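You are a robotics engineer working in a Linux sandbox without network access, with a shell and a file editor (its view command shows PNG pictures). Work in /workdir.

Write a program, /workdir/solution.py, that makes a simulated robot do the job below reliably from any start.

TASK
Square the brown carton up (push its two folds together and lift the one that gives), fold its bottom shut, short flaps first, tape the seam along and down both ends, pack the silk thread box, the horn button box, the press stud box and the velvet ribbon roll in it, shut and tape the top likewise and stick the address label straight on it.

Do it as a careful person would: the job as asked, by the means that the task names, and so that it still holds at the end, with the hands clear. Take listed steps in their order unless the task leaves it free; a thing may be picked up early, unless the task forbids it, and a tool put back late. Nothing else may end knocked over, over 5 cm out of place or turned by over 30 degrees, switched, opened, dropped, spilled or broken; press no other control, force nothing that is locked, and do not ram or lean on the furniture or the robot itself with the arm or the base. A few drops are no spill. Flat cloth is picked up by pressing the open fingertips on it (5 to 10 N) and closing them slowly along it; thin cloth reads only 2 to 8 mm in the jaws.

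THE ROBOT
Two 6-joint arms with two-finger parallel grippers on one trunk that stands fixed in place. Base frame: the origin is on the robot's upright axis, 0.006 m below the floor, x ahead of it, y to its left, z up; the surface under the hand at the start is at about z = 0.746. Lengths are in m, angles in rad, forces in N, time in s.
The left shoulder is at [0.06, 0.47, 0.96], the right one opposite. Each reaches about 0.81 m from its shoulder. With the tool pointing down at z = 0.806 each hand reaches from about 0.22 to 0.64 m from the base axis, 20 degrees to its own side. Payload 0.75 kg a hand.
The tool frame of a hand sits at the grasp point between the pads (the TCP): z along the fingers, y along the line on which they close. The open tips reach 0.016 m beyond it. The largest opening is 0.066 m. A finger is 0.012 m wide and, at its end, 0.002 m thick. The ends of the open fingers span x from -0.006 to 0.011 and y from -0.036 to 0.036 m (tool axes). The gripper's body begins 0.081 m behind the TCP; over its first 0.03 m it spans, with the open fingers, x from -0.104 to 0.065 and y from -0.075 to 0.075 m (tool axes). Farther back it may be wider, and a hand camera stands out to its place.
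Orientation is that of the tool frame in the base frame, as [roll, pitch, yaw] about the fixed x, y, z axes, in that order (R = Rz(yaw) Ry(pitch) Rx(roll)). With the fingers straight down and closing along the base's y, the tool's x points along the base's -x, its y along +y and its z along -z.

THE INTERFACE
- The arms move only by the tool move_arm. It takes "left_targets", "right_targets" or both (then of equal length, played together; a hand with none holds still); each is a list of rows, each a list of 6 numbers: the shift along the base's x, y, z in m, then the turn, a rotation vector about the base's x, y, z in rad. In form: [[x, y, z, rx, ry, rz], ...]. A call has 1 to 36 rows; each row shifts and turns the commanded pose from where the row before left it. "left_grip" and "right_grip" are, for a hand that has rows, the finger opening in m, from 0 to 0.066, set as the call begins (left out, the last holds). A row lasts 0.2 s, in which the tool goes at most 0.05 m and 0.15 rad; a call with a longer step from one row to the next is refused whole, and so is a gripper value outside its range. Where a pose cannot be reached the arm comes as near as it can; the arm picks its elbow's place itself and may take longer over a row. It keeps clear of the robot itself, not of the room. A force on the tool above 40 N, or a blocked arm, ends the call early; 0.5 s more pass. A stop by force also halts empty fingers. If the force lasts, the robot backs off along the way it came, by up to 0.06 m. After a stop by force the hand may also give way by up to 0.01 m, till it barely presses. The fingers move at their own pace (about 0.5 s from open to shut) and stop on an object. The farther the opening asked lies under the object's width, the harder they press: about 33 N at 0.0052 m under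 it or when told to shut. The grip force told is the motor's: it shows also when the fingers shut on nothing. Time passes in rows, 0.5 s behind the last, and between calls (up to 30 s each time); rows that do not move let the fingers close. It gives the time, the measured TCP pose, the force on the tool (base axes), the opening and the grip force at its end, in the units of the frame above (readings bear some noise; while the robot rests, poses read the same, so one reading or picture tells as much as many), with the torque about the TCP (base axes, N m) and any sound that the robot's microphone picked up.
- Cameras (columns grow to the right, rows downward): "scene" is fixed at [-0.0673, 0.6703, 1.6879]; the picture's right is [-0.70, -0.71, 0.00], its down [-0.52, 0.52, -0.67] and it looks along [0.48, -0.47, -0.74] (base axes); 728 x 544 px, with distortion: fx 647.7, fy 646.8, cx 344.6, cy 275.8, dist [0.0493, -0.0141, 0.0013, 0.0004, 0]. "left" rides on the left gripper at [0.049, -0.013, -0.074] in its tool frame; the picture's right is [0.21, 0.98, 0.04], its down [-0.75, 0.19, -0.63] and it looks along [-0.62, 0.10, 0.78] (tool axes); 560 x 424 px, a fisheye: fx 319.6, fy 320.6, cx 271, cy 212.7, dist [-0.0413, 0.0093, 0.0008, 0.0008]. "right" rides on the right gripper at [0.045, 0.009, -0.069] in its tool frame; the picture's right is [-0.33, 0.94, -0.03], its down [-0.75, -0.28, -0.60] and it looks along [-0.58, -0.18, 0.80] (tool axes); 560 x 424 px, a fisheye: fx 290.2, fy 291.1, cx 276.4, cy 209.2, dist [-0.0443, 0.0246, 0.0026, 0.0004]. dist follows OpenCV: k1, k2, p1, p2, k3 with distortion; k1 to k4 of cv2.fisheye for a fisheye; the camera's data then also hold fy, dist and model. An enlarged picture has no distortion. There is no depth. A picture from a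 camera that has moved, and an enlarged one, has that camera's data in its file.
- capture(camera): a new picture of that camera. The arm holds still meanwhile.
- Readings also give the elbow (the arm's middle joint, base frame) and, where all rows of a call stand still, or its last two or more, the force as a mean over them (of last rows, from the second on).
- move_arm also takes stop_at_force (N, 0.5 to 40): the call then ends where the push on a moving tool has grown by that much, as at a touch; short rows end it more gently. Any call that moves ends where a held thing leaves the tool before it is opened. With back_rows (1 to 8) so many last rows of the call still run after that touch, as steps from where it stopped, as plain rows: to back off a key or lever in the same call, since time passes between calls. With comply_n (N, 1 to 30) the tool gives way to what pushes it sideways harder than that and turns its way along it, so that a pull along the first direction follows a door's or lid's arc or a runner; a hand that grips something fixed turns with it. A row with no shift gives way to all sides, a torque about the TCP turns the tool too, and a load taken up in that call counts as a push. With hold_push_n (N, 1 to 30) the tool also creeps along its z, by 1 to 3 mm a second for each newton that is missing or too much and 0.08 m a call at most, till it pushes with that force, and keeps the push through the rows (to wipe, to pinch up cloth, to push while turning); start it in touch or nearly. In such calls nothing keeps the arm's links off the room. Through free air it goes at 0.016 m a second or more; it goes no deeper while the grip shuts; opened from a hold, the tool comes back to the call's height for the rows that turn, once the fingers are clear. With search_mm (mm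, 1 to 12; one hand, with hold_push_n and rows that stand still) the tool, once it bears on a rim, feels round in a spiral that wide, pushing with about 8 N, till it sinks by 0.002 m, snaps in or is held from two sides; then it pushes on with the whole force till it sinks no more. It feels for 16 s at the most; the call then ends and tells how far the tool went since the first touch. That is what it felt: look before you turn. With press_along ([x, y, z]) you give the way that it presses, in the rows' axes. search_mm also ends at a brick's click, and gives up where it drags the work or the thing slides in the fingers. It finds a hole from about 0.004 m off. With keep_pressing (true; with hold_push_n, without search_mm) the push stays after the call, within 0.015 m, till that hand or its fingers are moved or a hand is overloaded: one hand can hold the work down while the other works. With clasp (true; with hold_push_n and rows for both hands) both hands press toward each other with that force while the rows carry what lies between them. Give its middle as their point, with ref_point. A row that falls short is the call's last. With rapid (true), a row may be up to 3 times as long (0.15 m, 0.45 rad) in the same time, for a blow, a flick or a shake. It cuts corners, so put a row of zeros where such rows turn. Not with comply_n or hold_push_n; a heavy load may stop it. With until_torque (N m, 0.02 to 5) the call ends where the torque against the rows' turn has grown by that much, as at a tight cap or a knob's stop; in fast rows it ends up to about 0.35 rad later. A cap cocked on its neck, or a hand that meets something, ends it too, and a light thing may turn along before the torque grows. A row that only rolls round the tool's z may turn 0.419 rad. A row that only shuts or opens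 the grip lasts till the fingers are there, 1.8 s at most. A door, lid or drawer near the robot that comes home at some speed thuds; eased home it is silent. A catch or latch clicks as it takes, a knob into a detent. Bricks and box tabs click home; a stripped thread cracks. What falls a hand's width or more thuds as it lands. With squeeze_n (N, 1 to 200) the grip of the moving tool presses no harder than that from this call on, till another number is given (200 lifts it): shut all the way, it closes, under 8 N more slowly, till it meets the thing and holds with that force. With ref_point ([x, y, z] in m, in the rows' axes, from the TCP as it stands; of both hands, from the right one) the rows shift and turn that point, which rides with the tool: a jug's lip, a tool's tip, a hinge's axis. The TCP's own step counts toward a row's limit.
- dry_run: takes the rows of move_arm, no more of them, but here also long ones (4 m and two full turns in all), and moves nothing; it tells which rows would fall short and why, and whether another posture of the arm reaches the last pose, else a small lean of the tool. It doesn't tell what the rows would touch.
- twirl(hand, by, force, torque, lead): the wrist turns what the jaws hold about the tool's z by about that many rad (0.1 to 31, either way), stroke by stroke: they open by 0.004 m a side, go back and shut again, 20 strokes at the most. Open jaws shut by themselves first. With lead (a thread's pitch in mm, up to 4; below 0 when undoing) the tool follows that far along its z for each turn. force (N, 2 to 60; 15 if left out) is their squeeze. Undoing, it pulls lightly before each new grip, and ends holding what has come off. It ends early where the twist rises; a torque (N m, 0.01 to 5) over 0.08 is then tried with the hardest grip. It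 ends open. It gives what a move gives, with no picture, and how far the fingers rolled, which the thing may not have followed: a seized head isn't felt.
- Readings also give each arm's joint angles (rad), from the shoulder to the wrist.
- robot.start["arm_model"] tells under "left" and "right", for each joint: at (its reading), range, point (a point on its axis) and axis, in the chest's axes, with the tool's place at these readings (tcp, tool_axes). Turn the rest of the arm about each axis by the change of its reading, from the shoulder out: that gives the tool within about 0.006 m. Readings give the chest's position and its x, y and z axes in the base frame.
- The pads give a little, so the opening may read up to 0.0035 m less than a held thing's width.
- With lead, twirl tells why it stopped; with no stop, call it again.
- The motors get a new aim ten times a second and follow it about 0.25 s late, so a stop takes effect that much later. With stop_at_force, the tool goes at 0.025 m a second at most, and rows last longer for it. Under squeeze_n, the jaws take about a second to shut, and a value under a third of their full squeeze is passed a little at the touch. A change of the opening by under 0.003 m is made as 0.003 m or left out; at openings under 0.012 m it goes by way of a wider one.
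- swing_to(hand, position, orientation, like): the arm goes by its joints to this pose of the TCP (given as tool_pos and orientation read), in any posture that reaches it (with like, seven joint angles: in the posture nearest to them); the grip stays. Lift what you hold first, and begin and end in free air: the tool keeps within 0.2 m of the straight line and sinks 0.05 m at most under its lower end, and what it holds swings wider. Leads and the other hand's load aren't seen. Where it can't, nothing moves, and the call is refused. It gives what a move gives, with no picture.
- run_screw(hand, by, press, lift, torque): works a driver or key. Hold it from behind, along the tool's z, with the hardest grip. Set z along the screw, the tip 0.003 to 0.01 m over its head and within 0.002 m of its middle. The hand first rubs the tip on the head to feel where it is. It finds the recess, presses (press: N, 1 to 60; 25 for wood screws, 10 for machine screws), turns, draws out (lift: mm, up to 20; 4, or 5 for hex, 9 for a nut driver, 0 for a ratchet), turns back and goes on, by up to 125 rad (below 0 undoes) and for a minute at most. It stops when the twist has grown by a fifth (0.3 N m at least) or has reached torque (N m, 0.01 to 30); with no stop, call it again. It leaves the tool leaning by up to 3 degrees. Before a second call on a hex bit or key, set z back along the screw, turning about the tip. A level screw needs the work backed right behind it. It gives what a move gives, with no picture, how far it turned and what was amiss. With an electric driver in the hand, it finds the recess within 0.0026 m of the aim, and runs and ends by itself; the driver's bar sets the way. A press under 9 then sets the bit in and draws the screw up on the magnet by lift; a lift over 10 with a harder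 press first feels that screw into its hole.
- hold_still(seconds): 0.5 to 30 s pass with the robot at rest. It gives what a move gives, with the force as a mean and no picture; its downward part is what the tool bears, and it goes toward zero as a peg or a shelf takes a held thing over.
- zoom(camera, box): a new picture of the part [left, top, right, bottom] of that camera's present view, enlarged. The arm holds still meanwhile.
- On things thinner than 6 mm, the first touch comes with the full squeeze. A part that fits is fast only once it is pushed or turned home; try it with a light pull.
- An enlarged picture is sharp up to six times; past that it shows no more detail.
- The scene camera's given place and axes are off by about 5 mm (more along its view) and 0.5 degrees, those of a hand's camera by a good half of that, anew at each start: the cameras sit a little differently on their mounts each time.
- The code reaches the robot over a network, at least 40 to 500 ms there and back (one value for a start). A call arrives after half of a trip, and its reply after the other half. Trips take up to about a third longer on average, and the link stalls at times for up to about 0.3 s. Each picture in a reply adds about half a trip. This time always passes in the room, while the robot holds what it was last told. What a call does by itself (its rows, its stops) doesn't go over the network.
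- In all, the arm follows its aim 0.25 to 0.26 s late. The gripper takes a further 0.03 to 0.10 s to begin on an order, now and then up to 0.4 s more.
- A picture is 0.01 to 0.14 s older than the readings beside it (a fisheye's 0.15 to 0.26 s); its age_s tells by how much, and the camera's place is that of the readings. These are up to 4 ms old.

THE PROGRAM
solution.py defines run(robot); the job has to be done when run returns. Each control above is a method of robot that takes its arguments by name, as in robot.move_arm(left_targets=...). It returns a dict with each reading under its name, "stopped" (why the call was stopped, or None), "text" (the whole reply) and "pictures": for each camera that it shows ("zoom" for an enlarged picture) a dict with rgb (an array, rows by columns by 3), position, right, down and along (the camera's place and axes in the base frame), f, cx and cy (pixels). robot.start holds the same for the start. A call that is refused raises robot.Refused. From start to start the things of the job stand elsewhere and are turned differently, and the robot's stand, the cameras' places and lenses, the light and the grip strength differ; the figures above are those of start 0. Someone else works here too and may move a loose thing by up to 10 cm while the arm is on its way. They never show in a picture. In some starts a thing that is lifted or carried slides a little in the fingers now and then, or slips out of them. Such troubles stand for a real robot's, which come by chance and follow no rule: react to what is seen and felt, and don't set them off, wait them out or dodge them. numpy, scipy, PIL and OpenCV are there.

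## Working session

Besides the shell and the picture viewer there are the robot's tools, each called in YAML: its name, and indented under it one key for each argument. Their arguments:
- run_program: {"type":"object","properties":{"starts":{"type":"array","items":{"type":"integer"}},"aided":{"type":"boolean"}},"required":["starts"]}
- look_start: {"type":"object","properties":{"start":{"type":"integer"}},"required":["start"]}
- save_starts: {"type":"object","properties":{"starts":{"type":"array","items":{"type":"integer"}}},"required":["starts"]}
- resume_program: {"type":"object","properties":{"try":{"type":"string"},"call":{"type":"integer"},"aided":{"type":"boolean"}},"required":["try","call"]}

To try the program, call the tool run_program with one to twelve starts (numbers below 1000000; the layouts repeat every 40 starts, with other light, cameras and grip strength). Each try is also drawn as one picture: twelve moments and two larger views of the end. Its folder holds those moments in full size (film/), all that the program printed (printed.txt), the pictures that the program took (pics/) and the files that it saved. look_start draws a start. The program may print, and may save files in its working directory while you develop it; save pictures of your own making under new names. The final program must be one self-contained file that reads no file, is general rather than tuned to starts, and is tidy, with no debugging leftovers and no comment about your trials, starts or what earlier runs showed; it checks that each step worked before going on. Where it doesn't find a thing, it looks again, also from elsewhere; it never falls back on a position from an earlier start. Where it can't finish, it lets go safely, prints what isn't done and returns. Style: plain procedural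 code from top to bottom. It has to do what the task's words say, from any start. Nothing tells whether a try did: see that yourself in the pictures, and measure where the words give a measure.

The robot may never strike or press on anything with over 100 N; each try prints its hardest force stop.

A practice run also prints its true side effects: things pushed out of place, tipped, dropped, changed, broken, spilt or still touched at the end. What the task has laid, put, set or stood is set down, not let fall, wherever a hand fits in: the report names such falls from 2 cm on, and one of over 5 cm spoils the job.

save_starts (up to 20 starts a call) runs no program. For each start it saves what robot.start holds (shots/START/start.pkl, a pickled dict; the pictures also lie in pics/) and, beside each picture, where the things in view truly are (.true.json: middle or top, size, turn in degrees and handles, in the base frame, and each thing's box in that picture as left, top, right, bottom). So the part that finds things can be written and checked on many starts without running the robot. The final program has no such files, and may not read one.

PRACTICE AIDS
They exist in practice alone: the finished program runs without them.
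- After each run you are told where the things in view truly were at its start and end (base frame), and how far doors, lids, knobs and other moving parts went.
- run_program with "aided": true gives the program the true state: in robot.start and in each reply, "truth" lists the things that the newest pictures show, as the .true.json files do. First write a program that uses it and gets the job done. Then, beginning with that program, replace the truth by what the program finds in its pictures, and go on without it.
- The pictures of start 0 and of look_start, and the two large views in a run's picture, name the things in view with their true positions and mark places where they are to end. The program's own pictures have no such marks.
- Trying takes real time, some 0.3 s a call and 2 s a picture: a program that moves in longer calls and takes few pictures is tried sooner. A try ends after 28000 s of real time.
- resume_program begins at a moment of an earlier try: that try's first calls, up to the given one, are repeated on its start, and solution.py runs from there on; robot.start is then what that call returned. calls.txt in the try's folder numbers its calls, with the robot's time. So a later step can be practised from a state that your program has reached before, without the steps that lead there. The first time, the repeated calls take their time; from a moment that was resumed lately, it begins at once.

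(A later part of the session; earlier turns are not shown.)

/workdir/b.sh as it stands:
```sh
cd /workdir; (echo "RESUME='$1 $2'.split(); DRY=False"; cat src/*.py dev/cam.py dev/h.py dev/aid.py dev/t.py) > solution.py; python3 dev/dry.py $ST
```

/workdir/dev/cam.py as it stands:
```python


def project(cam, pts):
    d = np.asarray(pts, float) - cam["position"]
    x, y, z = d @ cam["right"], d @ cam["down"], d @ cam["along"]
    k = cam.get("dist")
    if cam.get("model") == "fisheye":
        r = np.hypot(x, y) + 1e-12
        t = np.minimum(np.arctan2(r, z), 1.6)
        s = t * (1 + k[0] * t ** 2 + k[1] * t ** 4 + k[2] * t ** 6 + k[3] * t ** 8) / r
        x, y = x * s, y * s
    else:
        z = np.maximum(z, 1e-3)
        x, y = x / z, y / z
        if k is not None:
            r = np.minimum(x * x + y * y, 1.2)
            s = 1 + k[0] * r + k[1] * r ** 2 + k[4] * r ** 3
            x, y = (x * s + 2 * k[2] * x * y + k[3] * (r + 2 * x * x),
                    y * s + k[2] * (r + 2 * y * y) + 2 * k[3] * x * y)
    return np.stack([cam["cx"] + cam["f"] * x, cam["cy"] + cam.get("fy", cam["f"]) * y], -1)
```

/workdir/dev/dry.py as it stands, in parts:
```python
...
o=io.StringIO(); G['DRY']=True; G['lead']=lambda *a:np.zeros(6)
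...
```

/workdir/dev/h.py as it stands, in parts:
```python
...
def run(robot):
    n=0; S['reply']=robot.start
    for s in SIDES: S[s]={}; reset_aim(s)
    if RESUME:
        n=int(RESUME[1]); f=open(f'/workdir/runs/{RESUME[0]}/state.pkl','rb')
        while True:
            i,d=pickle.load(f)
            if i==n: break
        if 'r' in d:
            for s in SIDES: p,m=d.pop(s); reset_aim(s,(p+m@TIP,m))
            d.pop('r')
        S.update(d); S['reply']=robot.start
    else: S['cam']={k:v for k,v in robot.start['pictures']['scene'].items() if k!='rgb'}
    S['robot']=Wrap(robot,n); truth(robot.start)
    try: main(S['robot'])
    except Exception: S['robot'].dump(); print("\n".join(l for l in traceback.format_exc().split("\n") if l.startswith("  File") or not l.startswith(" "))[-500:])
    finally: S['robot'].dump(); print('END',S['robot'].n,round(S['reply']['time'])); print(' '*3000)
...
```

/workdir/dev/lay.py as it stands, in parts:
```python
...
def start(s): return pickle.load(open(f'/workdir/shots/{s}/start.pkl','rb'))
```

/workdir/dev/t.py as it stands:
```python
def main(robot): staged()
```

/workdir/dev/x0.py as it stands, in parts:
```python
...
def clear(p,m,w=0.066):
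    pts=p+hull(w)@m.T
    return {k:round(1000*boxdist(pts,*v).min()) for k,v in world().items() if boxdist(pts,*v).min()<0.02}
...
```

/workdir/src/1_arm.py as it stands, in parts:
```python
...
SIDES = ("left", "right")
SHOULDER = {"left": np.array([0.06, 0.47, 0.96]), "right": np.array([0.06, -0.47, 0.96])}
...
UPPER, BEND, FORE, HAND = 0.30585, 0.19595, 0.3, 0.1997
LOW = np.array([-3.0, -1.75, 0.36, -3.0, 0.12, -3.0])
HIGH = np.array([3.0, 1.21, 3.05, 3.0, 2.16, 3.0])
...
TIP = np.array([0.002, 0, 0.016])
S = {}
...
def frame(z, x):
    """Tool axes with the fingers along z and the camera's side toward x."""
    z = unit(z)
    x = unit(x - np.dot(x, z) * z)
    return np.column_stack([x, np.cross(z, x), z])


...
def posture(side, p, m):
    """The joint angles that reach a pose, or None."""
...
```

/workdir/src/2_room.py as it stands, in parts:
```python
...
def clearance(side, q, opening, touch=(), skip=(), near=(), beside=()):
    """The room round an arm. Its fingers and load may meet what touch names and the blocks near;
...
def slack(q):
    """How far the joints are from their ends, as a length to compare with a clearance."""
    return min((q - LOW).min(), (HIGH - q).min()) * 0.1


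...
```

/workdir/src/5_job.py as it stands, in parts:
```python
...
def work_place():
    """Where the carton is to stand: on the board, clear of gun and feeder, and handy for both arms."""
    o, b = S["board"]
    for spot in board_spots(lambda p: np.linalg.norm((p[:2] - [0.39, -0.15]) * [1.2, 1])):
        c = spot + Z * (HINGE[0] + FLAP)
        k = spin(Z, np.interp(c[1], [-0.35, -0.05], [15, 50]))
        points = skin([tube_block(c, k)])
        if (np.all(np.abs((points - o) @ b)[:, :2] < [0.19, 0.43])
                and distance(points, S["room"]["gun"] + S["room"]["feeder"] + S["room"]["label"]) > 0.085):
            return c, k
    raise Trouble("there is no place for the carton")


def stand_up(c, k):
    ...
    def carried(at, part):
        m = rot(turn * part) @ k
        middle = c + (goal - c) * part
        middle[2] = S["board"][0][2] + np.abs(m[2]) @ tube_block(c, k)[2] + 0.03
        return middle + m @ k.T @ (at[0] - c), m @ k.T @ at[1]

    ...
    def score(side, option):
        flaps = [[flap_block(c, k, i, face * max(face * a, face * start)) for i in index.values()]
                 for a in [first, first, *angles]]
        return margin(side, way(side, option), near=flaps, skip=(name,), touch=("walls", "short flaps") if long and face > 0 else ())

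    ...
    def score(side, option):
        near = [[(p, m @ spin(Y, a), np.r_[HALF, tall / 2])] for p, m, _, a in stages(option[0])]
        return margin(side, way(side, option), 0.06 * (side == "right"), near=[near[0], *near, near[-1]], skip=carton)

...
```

```bash
cd /workdir && cat >> dev/aid.py <<'E'
_margin=margin; CALLS=[]
def margin(side,poses,opening=0.0,near=None,**o):
    v=_margin(side,poses,opening,near,**o); CALLS.append((v,side,poses,opening,near,o)); del CALLS[:-1500]; return v
def explain(side,poses,opening,near,o):
    global LOW,HIGH
    out=[]; bad=0
    for j,at in enumerate(poses):
        lo,hi=LOW,HIGH; LOW,HIGH=lo-9,hi+9; q=posture(side,*at); LOW,HIGH=lo,hi
        if q is None: d=np.linalg.norm(at[0]-at[1]@(Z*HAND+TIP)-SHOULDER[side]); out.append(f'far{d*1000:.0f}'); bad=max(bad,d-0.59); continue
        s=np.minimum(q-LOW,HIGH-q); c={f'q{s.argmin()}={q[s.argmin()]:.2f}':slack(q)}; sk=set(S['room'])
        c['robot']=clearance(side,q,opening,skip=sk,beside=o.get('beside',()))
        if near: c['near']=clearance(side,q,opening,skip=sk,near=near[j])
        for n in S['room']:
            if n not in o.get('skip',()): c[n]=clearance(side,q,opening,skip=sk-{n},touch=o.get('touch',()))
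        n=min(c,key=c.get); out.append(f'{n}:{c[n]*1000:.0f}' if c[n]<0.012 else f'({q[3]:.1f},{q[4]:.1f},{q[5]:.1f})'); bad=max(bad,0.012-c[n])
    return bad,side[0]+' z'+str(poses[0][1][:,2].round(2))+' '+' '.join(out)
def why(n=3):
    for side in SIDES:
        for b,t in sorted(explain(*c[1:]) for c in CALLS if c[1]==side)[:n]: print('   WHY',t)
_choose2=choose
def choose(what,options,score,enough=0.015,least=0.002):
    if not isinstance(options,type(x for x in ())) or 'fold the' not in what and 'turn the' not in what: CALLS.clear()
    try: b=_choose2(what,options,score,enough,least)
    except Trouble:
        if os.environ.get('W'): why()
        raise
    finally: CALLS.clear()
    if os.environ.get('W') and score(b)<enough: why(1)
    return b
E
cat > w.sh <<'E'
cd /workdir; W=1 V=1 python3 dev/dry.py $1 | grep -E 'WHY|TIGHT|Trouble|Error|STAGE|File' | sed -E 's/ +/ /g' | tail -${2:-12} | cut -c1-260
E
ST=9 sh b.sh >/dev/null; sh w.sh 9 14 | grep -v File
```

```text
STAGE square at 2
STAGE stand at 16
 WHY r z[ 0.88 0.45 -0.16] robot:9 (-2.3,1.1,-1.9) (-2.2,1.1,-2.0) (-2.1,0.7,-2.2) (-1.6,0.4,-2.8) (-0.4,0.4,2.3) (0.1,0.6,1.8) (0.2,0.9,1.6) (0.3,1.2,1.5) (0.4,1.5,1.5) (0.5,1.8,1.6) far613
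 WHY r z[ 0.88 0.45 -0.16] robot:9 (-2.2,1.1,1.2) (-2.2,1.1,1.1) (-2.1,0.7,0.9) (-1.6,0.4,0.3) (-0.5,0.4,-0.8) (0.0,0.6,-1.4) (0.2,0.9,-1.5) (0.3,1.2,-1.6) (0.4,1.5,-1.6) (0.5,1.8,-1.6) far613
 WHY r z[ 0.97 0.21 -0.16] robot:9 (-1.9,1.2,-2.1) (-1.8,1.2,-2.2) (-1.7,0.9,-2.5) q5=-2.93:7 (-0.9,0.7,2.8) (-0.4,0.8,2.3) (-0.2,1.0,2.0) (0.0,1.3,1.8) (0.1,1.5,1.7) (0.2,1.8,1.7) far618
Trouble: there is no room to stand the carton up
```

```bash
cd /workdir && cat > r.py <<'E'
import sys
def rep(f,*pairs):
    s=open('/workdir/'+f).read()
    for a,b in zip(pairs[::2],pairs[1::2]):
        if s.count(a)!=1: print('!!',s.count(a),'matches:',a[:70]); continue
        s=s.replace(a,b)
    open('/workdir/'+f,'w').write(s)
def fun(f,new):
    """replace top-level functions by name (or append)"""
    import re
    s=open('/workdir/'+f).read()
    for part in re.split(r'\n\n\n(?=def )',new.strip('\n')):
        name=re.match(r'def (\w+)',part).group(1); m=re.search(r'^def '+name+r'\(.*?(?=\n\n\n|\n?\Z)',s,re.S|re.M)
        s=s[:m.start()]+part+s[m.end():] if m else s.rstrip('\n')+'\n\n\n'+part+'\n'
    open('/workdir/'+f,'w').write(s)
J='src/5_job.py'
E
python3 - <<'E'
from r import *
rep(J,"return middle + m @ k.T @ (at[0] - c), m @ k.T @ at[1]","in_line = frame(at[1][:, 2] * [1, 1, 0], at[1][:, 0])\n        return middle + m @ k.T @ (at[0] - c), m @ k.T @ in_line",
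"< [0.19, 0.43]","< [0.22, 0.43]")
E
ST=9 sh b.sh >/dev/null; sh w.sh 9 14 | grep -v File
```

```text
STAGE survey at 0
STAGE room at 2
STAGE square at 2
STAGE stand at 16
TypeError: 'NoneType' object is not subscriptable
```

```bash
cd /workdir && ls && wc -l src/* dev/* && cat src/1_arm.py
```

```text
b.sh
d.sh
dev
mont.py
p.sh
pics
r.py
runs
shots
show_truth.py
solution.py
src
start0
tools.py
v.sh
w.sh
z.sh
  230 src/1_arm.py
  192 src/2_room.py
   50 src/3_things.py
  636 src/5_job.py
   94 dev/aid.py
  218 dev/arm_v1.py
   20 dev/cam.py
   34 dev/dry.py
   93 dev/h.py
   56 dev/kin.py
    8 dev/lay.py
    1 dev/t.py
  165 dev/x0.py
 1797 total
import math
from itertools import product

import cv2
import numpy as np
from scipy import ndimage
from scipy.optimize import least_squares
from scipy.spatial.transform import Rotation

X, Y, Z = np.eye(3)
DEG = np.pi / 180
SIDES = ("left", "right")
SHOULDER = {"left": np.array([0.06, 0.47, 0.96]), "right": np.array([0.06, -0.47, 0.96])}
MIRROR = {"left": np.array([-1, 1, 1, -1, 1, -1]), "right": np.ones(6)}
UPPER, BEND, FORE, HAND = 0.30585, 0.19595, 0.3, 0.1997
LOW = np.array([-3.0, -1.75, 0.36, -3.0, 0.12, -3.0])
HIGH = np.array([3.0, 1.21, 3.05, 3.0, 2.16, 3.0])
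STIFFNESS = np.array([150, 265, 227, 60, 100, 10])
TIP = np.array([0.002, 0, 0.016])

S = {}


class Trouble(Exception):
    """A step can't be done, or didn't work."""


# ---------------------------------------------------------------- geometry

def unit(v):
    v = np.asarray(v, float)
    return v / np.linalg.norm(v)


def rot(v):
    x, y, z = v
    a = math.sqrt(x * x + y * y + z * z) + 1e-12
    k = np.array([[0, -z, y], [z, 0, -x], [-y, x, 0]]) / a
    return np.eye(3) + math.sin(a) * k + (1 - math.cos(a)) * k @ k


def rotvec(m):
    return Rotation.from_matrix(m).as_rotvec()


def frame(z, x):
    """Tool axes with the fingers along z and the camera's side toward x."""
    z = unit(z)
    x = unit(x - np.dot(x, z) * z)
    return np.column_stack([x, np.cross(z, x), z])


def spin(axis, degrees):
    return rot(axis * degrees * DEG)


def tool(tilt, heading, roll):
    """Tool axes that are tilted from straight down toward a heading; at roll 0 the camera is underneath."""
    return spin(Z, heading) @ spin(Y, 180 - tilt) @ spin(Z, roll)


def heading_of(v):
    return math.atan2(v[1], v[0]) / DEG


# ---------------------------------------------------------------- arms
# A pose is (place of the fingertips' middle, tool axes).

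def forward(side, q):
    """Elbow, wrist, fingertips and tool axes at these joint angles."""
    base = rot(Z * q[0])
    elbow = SHOULDER[side] + base @ rot(Y * (q[1] + BEND)) @ Z * UPPER
    arm = base @ rot(Y * (q[1] + q[2]))
    wrist = elbow + arm @ Z * FORE
    m = arm @ rot(Z * q[3]) @ rot(Y * q[4]) @ rot(Z * q[5])
    return elbow, wrist, wrist + m @ (Z * HAND + TIP), m


def posture(side, p, m):
    """The joint angles that reach a pose, or None."""
    w = p - m @ (Z * HAND + TIP) - SHOULDER[side]
    d = np.linalg.norm(w)
    c = (d * d - UPPER ** 2 - FORE ** 2) / (2 * UPPER * FORE)
    if abs(c) > 1:
        return None
    e = math.acos(c)
    q0 = math.atan2(w[1], w[0])
    q1 = math.acos(w[2] / d) - math.atan2(FORE * math.sin(e), UPPER + FORE * c) - BEND
    n = (rot(Z * q0) @ rot(Y * (q1 + e + BEND))).T @ m
    q = np.array([q0, q1, e + BEND, math.atan2(n[1, 2], n[0, 2]), math.atan2(math.hypot(n[0, 2], n[1, 2]), n[2, 2]),
                  math.atan2(n[2, 1], -n[2, 0])])
    return q if np.all(q >= LOW) and np.all(q <= HIGH) else None


def joints(side):
    return np.delete(np.array(S["reply"][side + "_joint angles"], float), 2) * MIRROR[side]


def pose(side):
    """Where the hand is read to be."""
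    m = Rotation.from_euler("xyz", S["reply"][side + "_orientation"]).as_matrix()
    return np.array(S["reply"][side + "_tool_pos"]) + m @ TIP, m


def aim(side):
    """Where the hand was last sent."""
    return S[side]["aim"]


def width(side):
    return S["reply"][side + "_grip_width"]


def reset_aim(side, at=None):
    """Take up the arm from a pose that was commanded as it is (or from where it stopped)."""
    at = at or pose(side)
    S[side] = dict(sent=at, aim=at, q=joints(side), drag=np.array([0, 1, 0.6, 0, 0, 0]), trim=np.zeros(6))


def lead(side, q, drag):
    """By how much the joints must be led to make up for their sag and friction."""
    r = np.linalg.norm((forward(side, q)[1] - SHOULDER[side])[:2]) - 0.45
    sag = np.array([0, 24 + 62 * r, 6.3, 0, 0, 0])
    friction = np.array([3.4, 20 + 35 * r, 9 + 10 * r, 4, 5, 4])
    return (friction * drag - sag) / 1000


def pushing(side, p, m, force):
    """The pose to aim at so that the fingertips, held up at p, push with a force."""
    q = posture(side, p, m)
    if q is None:
        return p, m
    torque = np.array([(forward(side, q + d)[2] - p) @ force for d in np.eye(6) * 1e-5]) / 1e-5
    return forward(side, np.clip(q + torque / STIFFNESS, LOW + 0.001, HIGH - 0.001))[2:]


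def step_between(a, b):
    return np.r_[(b[0] - b[1] @ TIP) - (a[0] - a[1] @ TIP), rotvec(b[1] @ a[1].T)]


def advance(side, arm, p, m):
    """Move an arm's aim on to a pose, and give the row that leads there."""
    q = posture(side, p, m)
    if q is None or np.abs(q - arm["q"]).max() > 1.2:
        raise Trouble(f"the {side} hand can't reach {np.round(p, 3)}")
    drag = np.clip(arm["drag"] + (q - arm["q"]) / 0.002, -1, 1)
    trim = arm["trim"] * np.exp(-np.abs(q - arm["q"]).max() / 0.5)
    sent = forward(side, np.clip(q + lead(side, q, drag) + trim, LOW - 0.04, HIGH + 0.005))[2:]
    row = step_between(arm["sent"], sent)
    arm.update(sent=sent, aim=(p, m), q=q, drag=drag, trim=trim)
    return row


def move(left=None, right=None, step=0.025, turn=0.12, **options):
    """Take one hand or both through lists of poses. Tells whether the move ran to its end."""
    ways = {s: w for s, w in zip(SIDES, (left, right)) if w is not None}
    arms = {s: dict(S[s]) for s in ways}
    rows = {s: [] for s in ways}
    for goals in zip(*ways.values()):
        legs = {}
        for s, (p, m) in zip(ways, goals):
            p0, m0 = arms[s]["aim"]
            legs[s] = p0, m0, p - p0, rotvec(m @ m0.T)
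        n = max(max(np.linalg.norm(dp) / step, np.linalg.norm(dm) / turn) for _, _, dp, dm in legs.values())
        n = max(1, int(np.ceil(n)))
        for k in np.arange(1, n + 1) / n:
            steps = {s: advance(s, arms[s], p + k * dp, rot(k * dm) @ m) for s, (p, m, dp, dm) in legs.items()}
            parts = 1 + int(max(max(np.linalg.norm(v[:3]) / 0.049, np.linalg.norm(v[3:]) / 0.149)
                                for v in steps.values()))
            for s in ways:
                rows[s] += [(steps[s] / parts).tolist()] * parts
    for i in range(0, max(map(len, rows.values())), 36):
        S["reply"] = S["robot"].move_arm(**{s + "_targets": rows[s][i:i + 36] for s in ways}, **options)
        if S["reply"]["stopped"] or "out of reach" in S["reply"]["text"]:
            for s in SIDES if S["reply"]["stopped"] else ways:
                reset_aim(s)
            return False
    S.update(arms)
    return True


def go(side, p, m=None, **options):
    return move(**{side: [(p, aim(side)[1] if m is None else m)]}, **options)


def shift(side, by, **options):
    return go(side, aim(side)[0] + by, **options)


def grip(side, opening, **options):
    move(**{side: [aim(side)] * 3, side + "_grip": opening}, **options)
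    return width(side)


def settle(*sides, within=0.0015):
    """In free air, take out what is left between the aim and the reading."""
    for _ in range(3):
        off = [s for s in sides if np.linalg.norm(aim(s)[0] - pose(s)[0]) > within]
        if not off:
            return
        for s in off:
            arm = S[s]
            arm["trim"] = np.clip(arm["trim"] + arm["q"] - joints(s), -0.08, 0.08)
            arm["q"] = joints(s)
        move(**{s: [aim(s)] for s in off})


def take_up(side):
    """Make the commanded pose of a free hand known again."""
    p, m = pose(side)
    S["reply"] = S["robot"].swing_to(hand=side, position=(p - m @ TIP).tolist(),
                                     orientation=Rotation.from_matrix(m).as_euler("xyz").tolist(),
                                     like=list(S["reply"][side + "_joint angles"]))
    reset_aim(side, None if S["reply"]["stopped"] else (p, m))


def pin(side, force):
    """Press down, and keep pressing till the hand is moved."""
    move(**{side: [aim(side)] * 18}, hold_push_n=force, press_along=[0, 0, -1], keep_pressing=True)


def unpin(side):
    shift(side, Z * 0.075, step=0.008)
    take_up(side)


def wait(seconds):
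    while seconds > 0:
        S["reply"] = S["robot"].hold_still(seconds=float(np.clip(seconds, 0.5, 30)))
        seconds -= 30
```

```bash
cd /workdir && cat src/2_room.py src/3_things.py
```

```text
# ---------------------------------------------------------------- room to move
# A block is (middle, axes, half sizes). S["room"] names lists of blocks; S["held"] has those in each hand.

def block(o, m, low, high):
    """A block from two corners, in mm along the axes m from o."""
    low, high = np.array(low) / 1000, np.array(high) / 1000
    return o + m @ (low + high) / 2, m, (high - low) / 2


def moved(blocks, p, m):
    return [(p + m @ c, m @ k, half) for c, k, half in blocks]


def skin(blocks, gap=0.03):
    """Points on the faces of blocks."""
    points = [np.zeros((0, 3))]
    for c, m, half in blocks:
        grid = np.array(list(product(*(np.linspace(-1, 1, int(2 * h / gap) + 2) for h in half))))
        points.append(c + (grid[np.abs(grid).max(1) == 1] * half) @ m.T)
    return np.vstack(points)


STAND = [block(np.zeros(3), np.eye(3), *corners) for corners in (
    ((-300, -650, 600), (200, 650, 820)), ((-150, -40, 800), (0, 40, 1600)))]
BODY = [block(-TIP, np.eye(3), *corners) for corners in (
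    ((-26, -76, -98), (30, 76, -73)), ((-34, -25, -185), (25, 25, -98)), ((-110, -25, -137), (-34, 25, -93)),
    ((30, -28, -92), (68, 28, -62)), ((-45, -45, -245), (45, 45, -180)))]
BODY_SKIN = skin(BODY)
FINGER = np.array([(x, y, z) for z, xs, ys in (
    (16, (-4, 8), (0, 2)), (0, (-8, 12), (1, 9)), (-15, (-13, 17), (2, 16)), (-30, (-19, 24), (4, 23)),
    (-45, (-24, 35), (6, 27)), (-60, (-16, 26), (6, 27))) for x in xs for y in ys]) / 1000 - TIP


def forearm(side, q):
    elbow, wrist = forward(side, q)[:2]
    return block(elbow, rot(Z * q[0]) @ rot(Y * (q[1] + q[2])), (-35, -40, -30), (35, 40, 300))


def arm_blocks(side, q, opening):
    wide = opening * 500
    fingers = [block(-TIP, np.eye(3), (-24, -27 - wide, -73), (35, 27 + wide, -20)),
               block(-TIP, np.eye(3), (-10, -12 - wide, -20), (14, 12 + wide, 16))]
    return moved(BODY + fingers + S["held"][side], *forward(side, q)[2:]) + [forearm(side, q)]


def distance(points, blocks):
    """The least distance of points from blocks; below zero inside one."""
    if not blocks or not len(points):
        return 1.0
    c, m, half = (np.array(v) for v in zip(*blocks))
    d = np.abs((points - c[:, None]) @ m) - half[:, None]
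    deep = d.max(-1).min()
    return deep if deep < 0 else math.sqrt((np.maximum(d, 0) ** 2).sum(-1).min())


def other(side):
    return SIDES[side == "left"]


def blocks_but(*names):
    return [b for name, blocks in S["room"].items() if name not in names for b in blocks]


def clearance(side, q, opening, touch=(), skip=(), near=(), beside=()):
    """The room round an arm. Its fingers and load may meet what touch names and the blocks near;
    beside are the other arm's blocks."""
    elbow, wrist, p, m = forward(side, q)
    finger = FINGER + Y * opening / 2
    tips = p + np.vstack([finger, finger * [1, -1, 1], S["load"][side]]) @ m.T
    body = p + BODY_SKIN @ m.T
    things, robot = blocks_but(*skip), [*STAND, *beside]
    return min(distance(tips, blocks_but(*touch, *skip)), distance(body, [*things, *near]),
               distance(np.vstack([tips, body]), robot) - 0.012,
               distance(np.linspace(elbow, wrist, 8), things + robot) - 0.05)


def slack(q):
    """How far the joints are from their ends, as a length to compare with a clearance."""
    return min((q - LOW).min(), (HIGH - q).min()) * 0.1


def margin(side, poses, opening=0.0, near=None, **options):
    """The least room that an arm has along poses; below zero if it can't go there."""
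    qs = []
    for at in poses:
        q = posture(side, *at)
        if q is None or (qs and np.abs(q - qs[-1]).max() > 2):
            return -1.0
        qs.append(q)
    least = min(map(slack, qs))
    for q, blocks in zip(qs, near or [()] * len(qs)):
        least = min(least, clearance(side, q, opening, near=blocks, **options))
        if least < 0:
            break
    return least


def resting(side):
    """The blocks of an arm where it is."""
    return arm_blocks(side, S[side]["q"], width(side))


def choose(what, options, score, enough=0.015, least=0.002):
    """The first option that leaves enough room, or else the one that leaves most."""
    best, most = None, least
    for option in options:
        room = score(option)
        if room > most:
            best, most = option, room
        if room >= enough:
            break
    if best is None:
        raise Trouble(f"there is no room to {what}")
    return best


def choose_pair(what, options, way, score, opening=0.0, enough=0.015):
    """An option for each hand, such that both have room and their ways keep apart."""
    good = {}
    for side in SIDES:
        good[side] = []
        for option in options[side]:
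            room = min(score(side, option), enough)
            if room > 0:
                good[side].append((room, option, [posture(side, *at) for at in way(side, option)]))
            if sum(found[0] >= enough for found in good[side]) >= 25:
                break

    def together(pair):
        left, right = pair
        apart = min(clearance("left", a, 0.0, skip=S["room"], beside=arm_blocks("right", b, opening))
                    for a, b in zip(left[2], right[2]))
        return min(left[0], right[0], apart)

    ranked = [list(enumerate(sorted(good[side], key=lambda found: -found[0])[:25])) for side in SIDES]
    pairs = sorted(product(*ranked), key=lambda pair: pair[0][0] + pair[1][0])
    left, right = choose(what, ((a[1], b[1]) for a, b in pairs), together, enough)
    return {"left": left[1], "right": right[1]}


def hold(side, blocks=(), at=None):
    """Note what a hand carries, from its blocks in the room while the hand is at a pose."""
    p, m = at or pose(side)
    S["held"][side] = moved(blocks, -m.T @ p, m.T)
    S["load"][side] = skin(S["held"][side])


def travel(side, p, m, opening=None, **options):
    """Go through free air to a pose, by a detour if the direct way is too tight."""
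    start, end = S[side]["q"], posture(side, p, m)
    if end is None:
        raise Trouble(f"the {side} hand can't reach {np.round(p, 3)}")
    beside = resting(other(side))
    wide = max(width(side), opening or 0)
    ends = [(q, clearance(side, q, wide, beside=beside) - 0.004) for q in (start, end)]

    def route(vias):
        stops = [start, *vias, end]
        return [q for a, b in zip(stops, stops[1:]) for q in np.linspace(a, b, int(np.abs(b - a).max() / 0.08) + 2)[1:]]

    def spare(qs):
        least = 1.0
        for q in qs[::3] + qs[1::3] + qs[2::3]:
            wanted = min(0.035, *(room + 0.04 * np.abs(q - e).max() for e, room in ends))
            least = min(least, clearance(side, q, wide, beside=beside) - wanted)
            if least < -0.015:
                break
        return least

    def raised(q, by):
        wrist = forward(side, q)[1] - SHOULDER[side] + Z * by
        wrist *= min(1, 0.56 / np.linalg.norm(wrist))
        axes = frame(-Z, -wrist)
        return np.r_[posture(side, SHOULDER[side] + wrist + axes @ (Z * HAND + TIP), axes)[:3], q[3:]]

    def detours():
        yield []
        for by in (0.05, 0.1, 0.17, 0.25, 0.35):
            yield [raised((start + end) / 2, by)]
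            yield [raised(start, by), raised(end, by)]
        random = np.random.default_rng(0)
        for spread in np.linspace(0.2, 0.9, 150):
            yield [np.clip(raised(q, 0.12) + random.normal(0, spread, 6) * [0.5, 0.5, 0.5, 1, 0.6, 1], LOW + 0.1, HIGH - 0.1)
                   for q in (start, end)]

    qs = choose(f"move the {side} hand", map(route, detours()), spare, enough=0, least=-0.015)
    if opening is not None:
        options[side + "_grip"] = opening
    if not move(**{side: [forward(side, q)[2:] for q in qs]}, step=0.045, turn=0.145, **options):
        raise Trouble(f"the {side} hand was stopped on its way: {S['reply']['stopped']}")


# ---------------------------------------------------------------- the things of the job
# The standing carton has x across the seam, y along it and z up, from the middle of its walls.
# Its walls and upper flaps count round from +x; a flap's angle is 0 upright and 90 shut.

HALF = np.array([0.0765, 0.1065])
HINGE = np.array([0.0505, 0.0465])
FLAP, CARD = 0.075, 0.0035
LID = HINGE[0] + CARD / 2
GOODS = ("silk thread box", "horn button box", "press stud box", "velvet ribbon roll")
HANDLE, ROLLER, ROLLER_RADIUS = np.array([-0.036, -0.017, 0.016]), np.array([0.141, -0.051, 0.029]), 0.012


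def wall_axes(k, i):
    return k @ spin(Z, 90 * i)


def flap_frame(c, k, i, angle):
    """The middle of a flap's crease, and axes with x out of its outer face and z toward its edge."""
    m = wall_axes(k, i)
    return c + m @ [HALF[i % 2], 0, HINGE[i % 2]], m @ spin(Y, -angle)


def flap_block(c, k, i, angle):
    wide = HALF[1 - i % 2] * 1000 - 1
    return block(*flap_frame(c, k, i, angle), (-2, -wide, 0), (2, wide, FLAP * 1000))


def wall_blocks(c, k, depth):
    out, wide, high = (1000 * np.tile(v, 2) for v in (HALF, HALF[::-1], HINGE))
    return [block(c, wall_axes(k, i), (out[i] - 2, -wide[i], -depth * 1000), (out[i] + 2, wide[i], high[i]))
            for i in range(4)]


def note_carton(c, k, flaps):
    S["carton"], S["flaps"] = (c, k), list(flaps)
    S["room"]["walls"] = wall_blocks(c, k, c[2] - S["board"][0][2])
    for i, name in enumerate(("long flaps", "short flaps")):
        S["room"][name] = [flap_block(c, k, j, flaps[j]) for j in (i, i + 2)]


def tube_block(c, k):
    return c, k, np.r_[HALF + CARD / 2, HINGE[0] + FLAP]


def gun_blocks(g, m):
    return [block(g, m, *corners) for corners in (
        ((-20, -24, 0), (90, 40, 58)), ((3, -47, 0), (67, 63, 58)), ((-153, -32, 12), (-20, -2, 46)),
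        ((60, -63, 0), (153, -25, 58)))]
```

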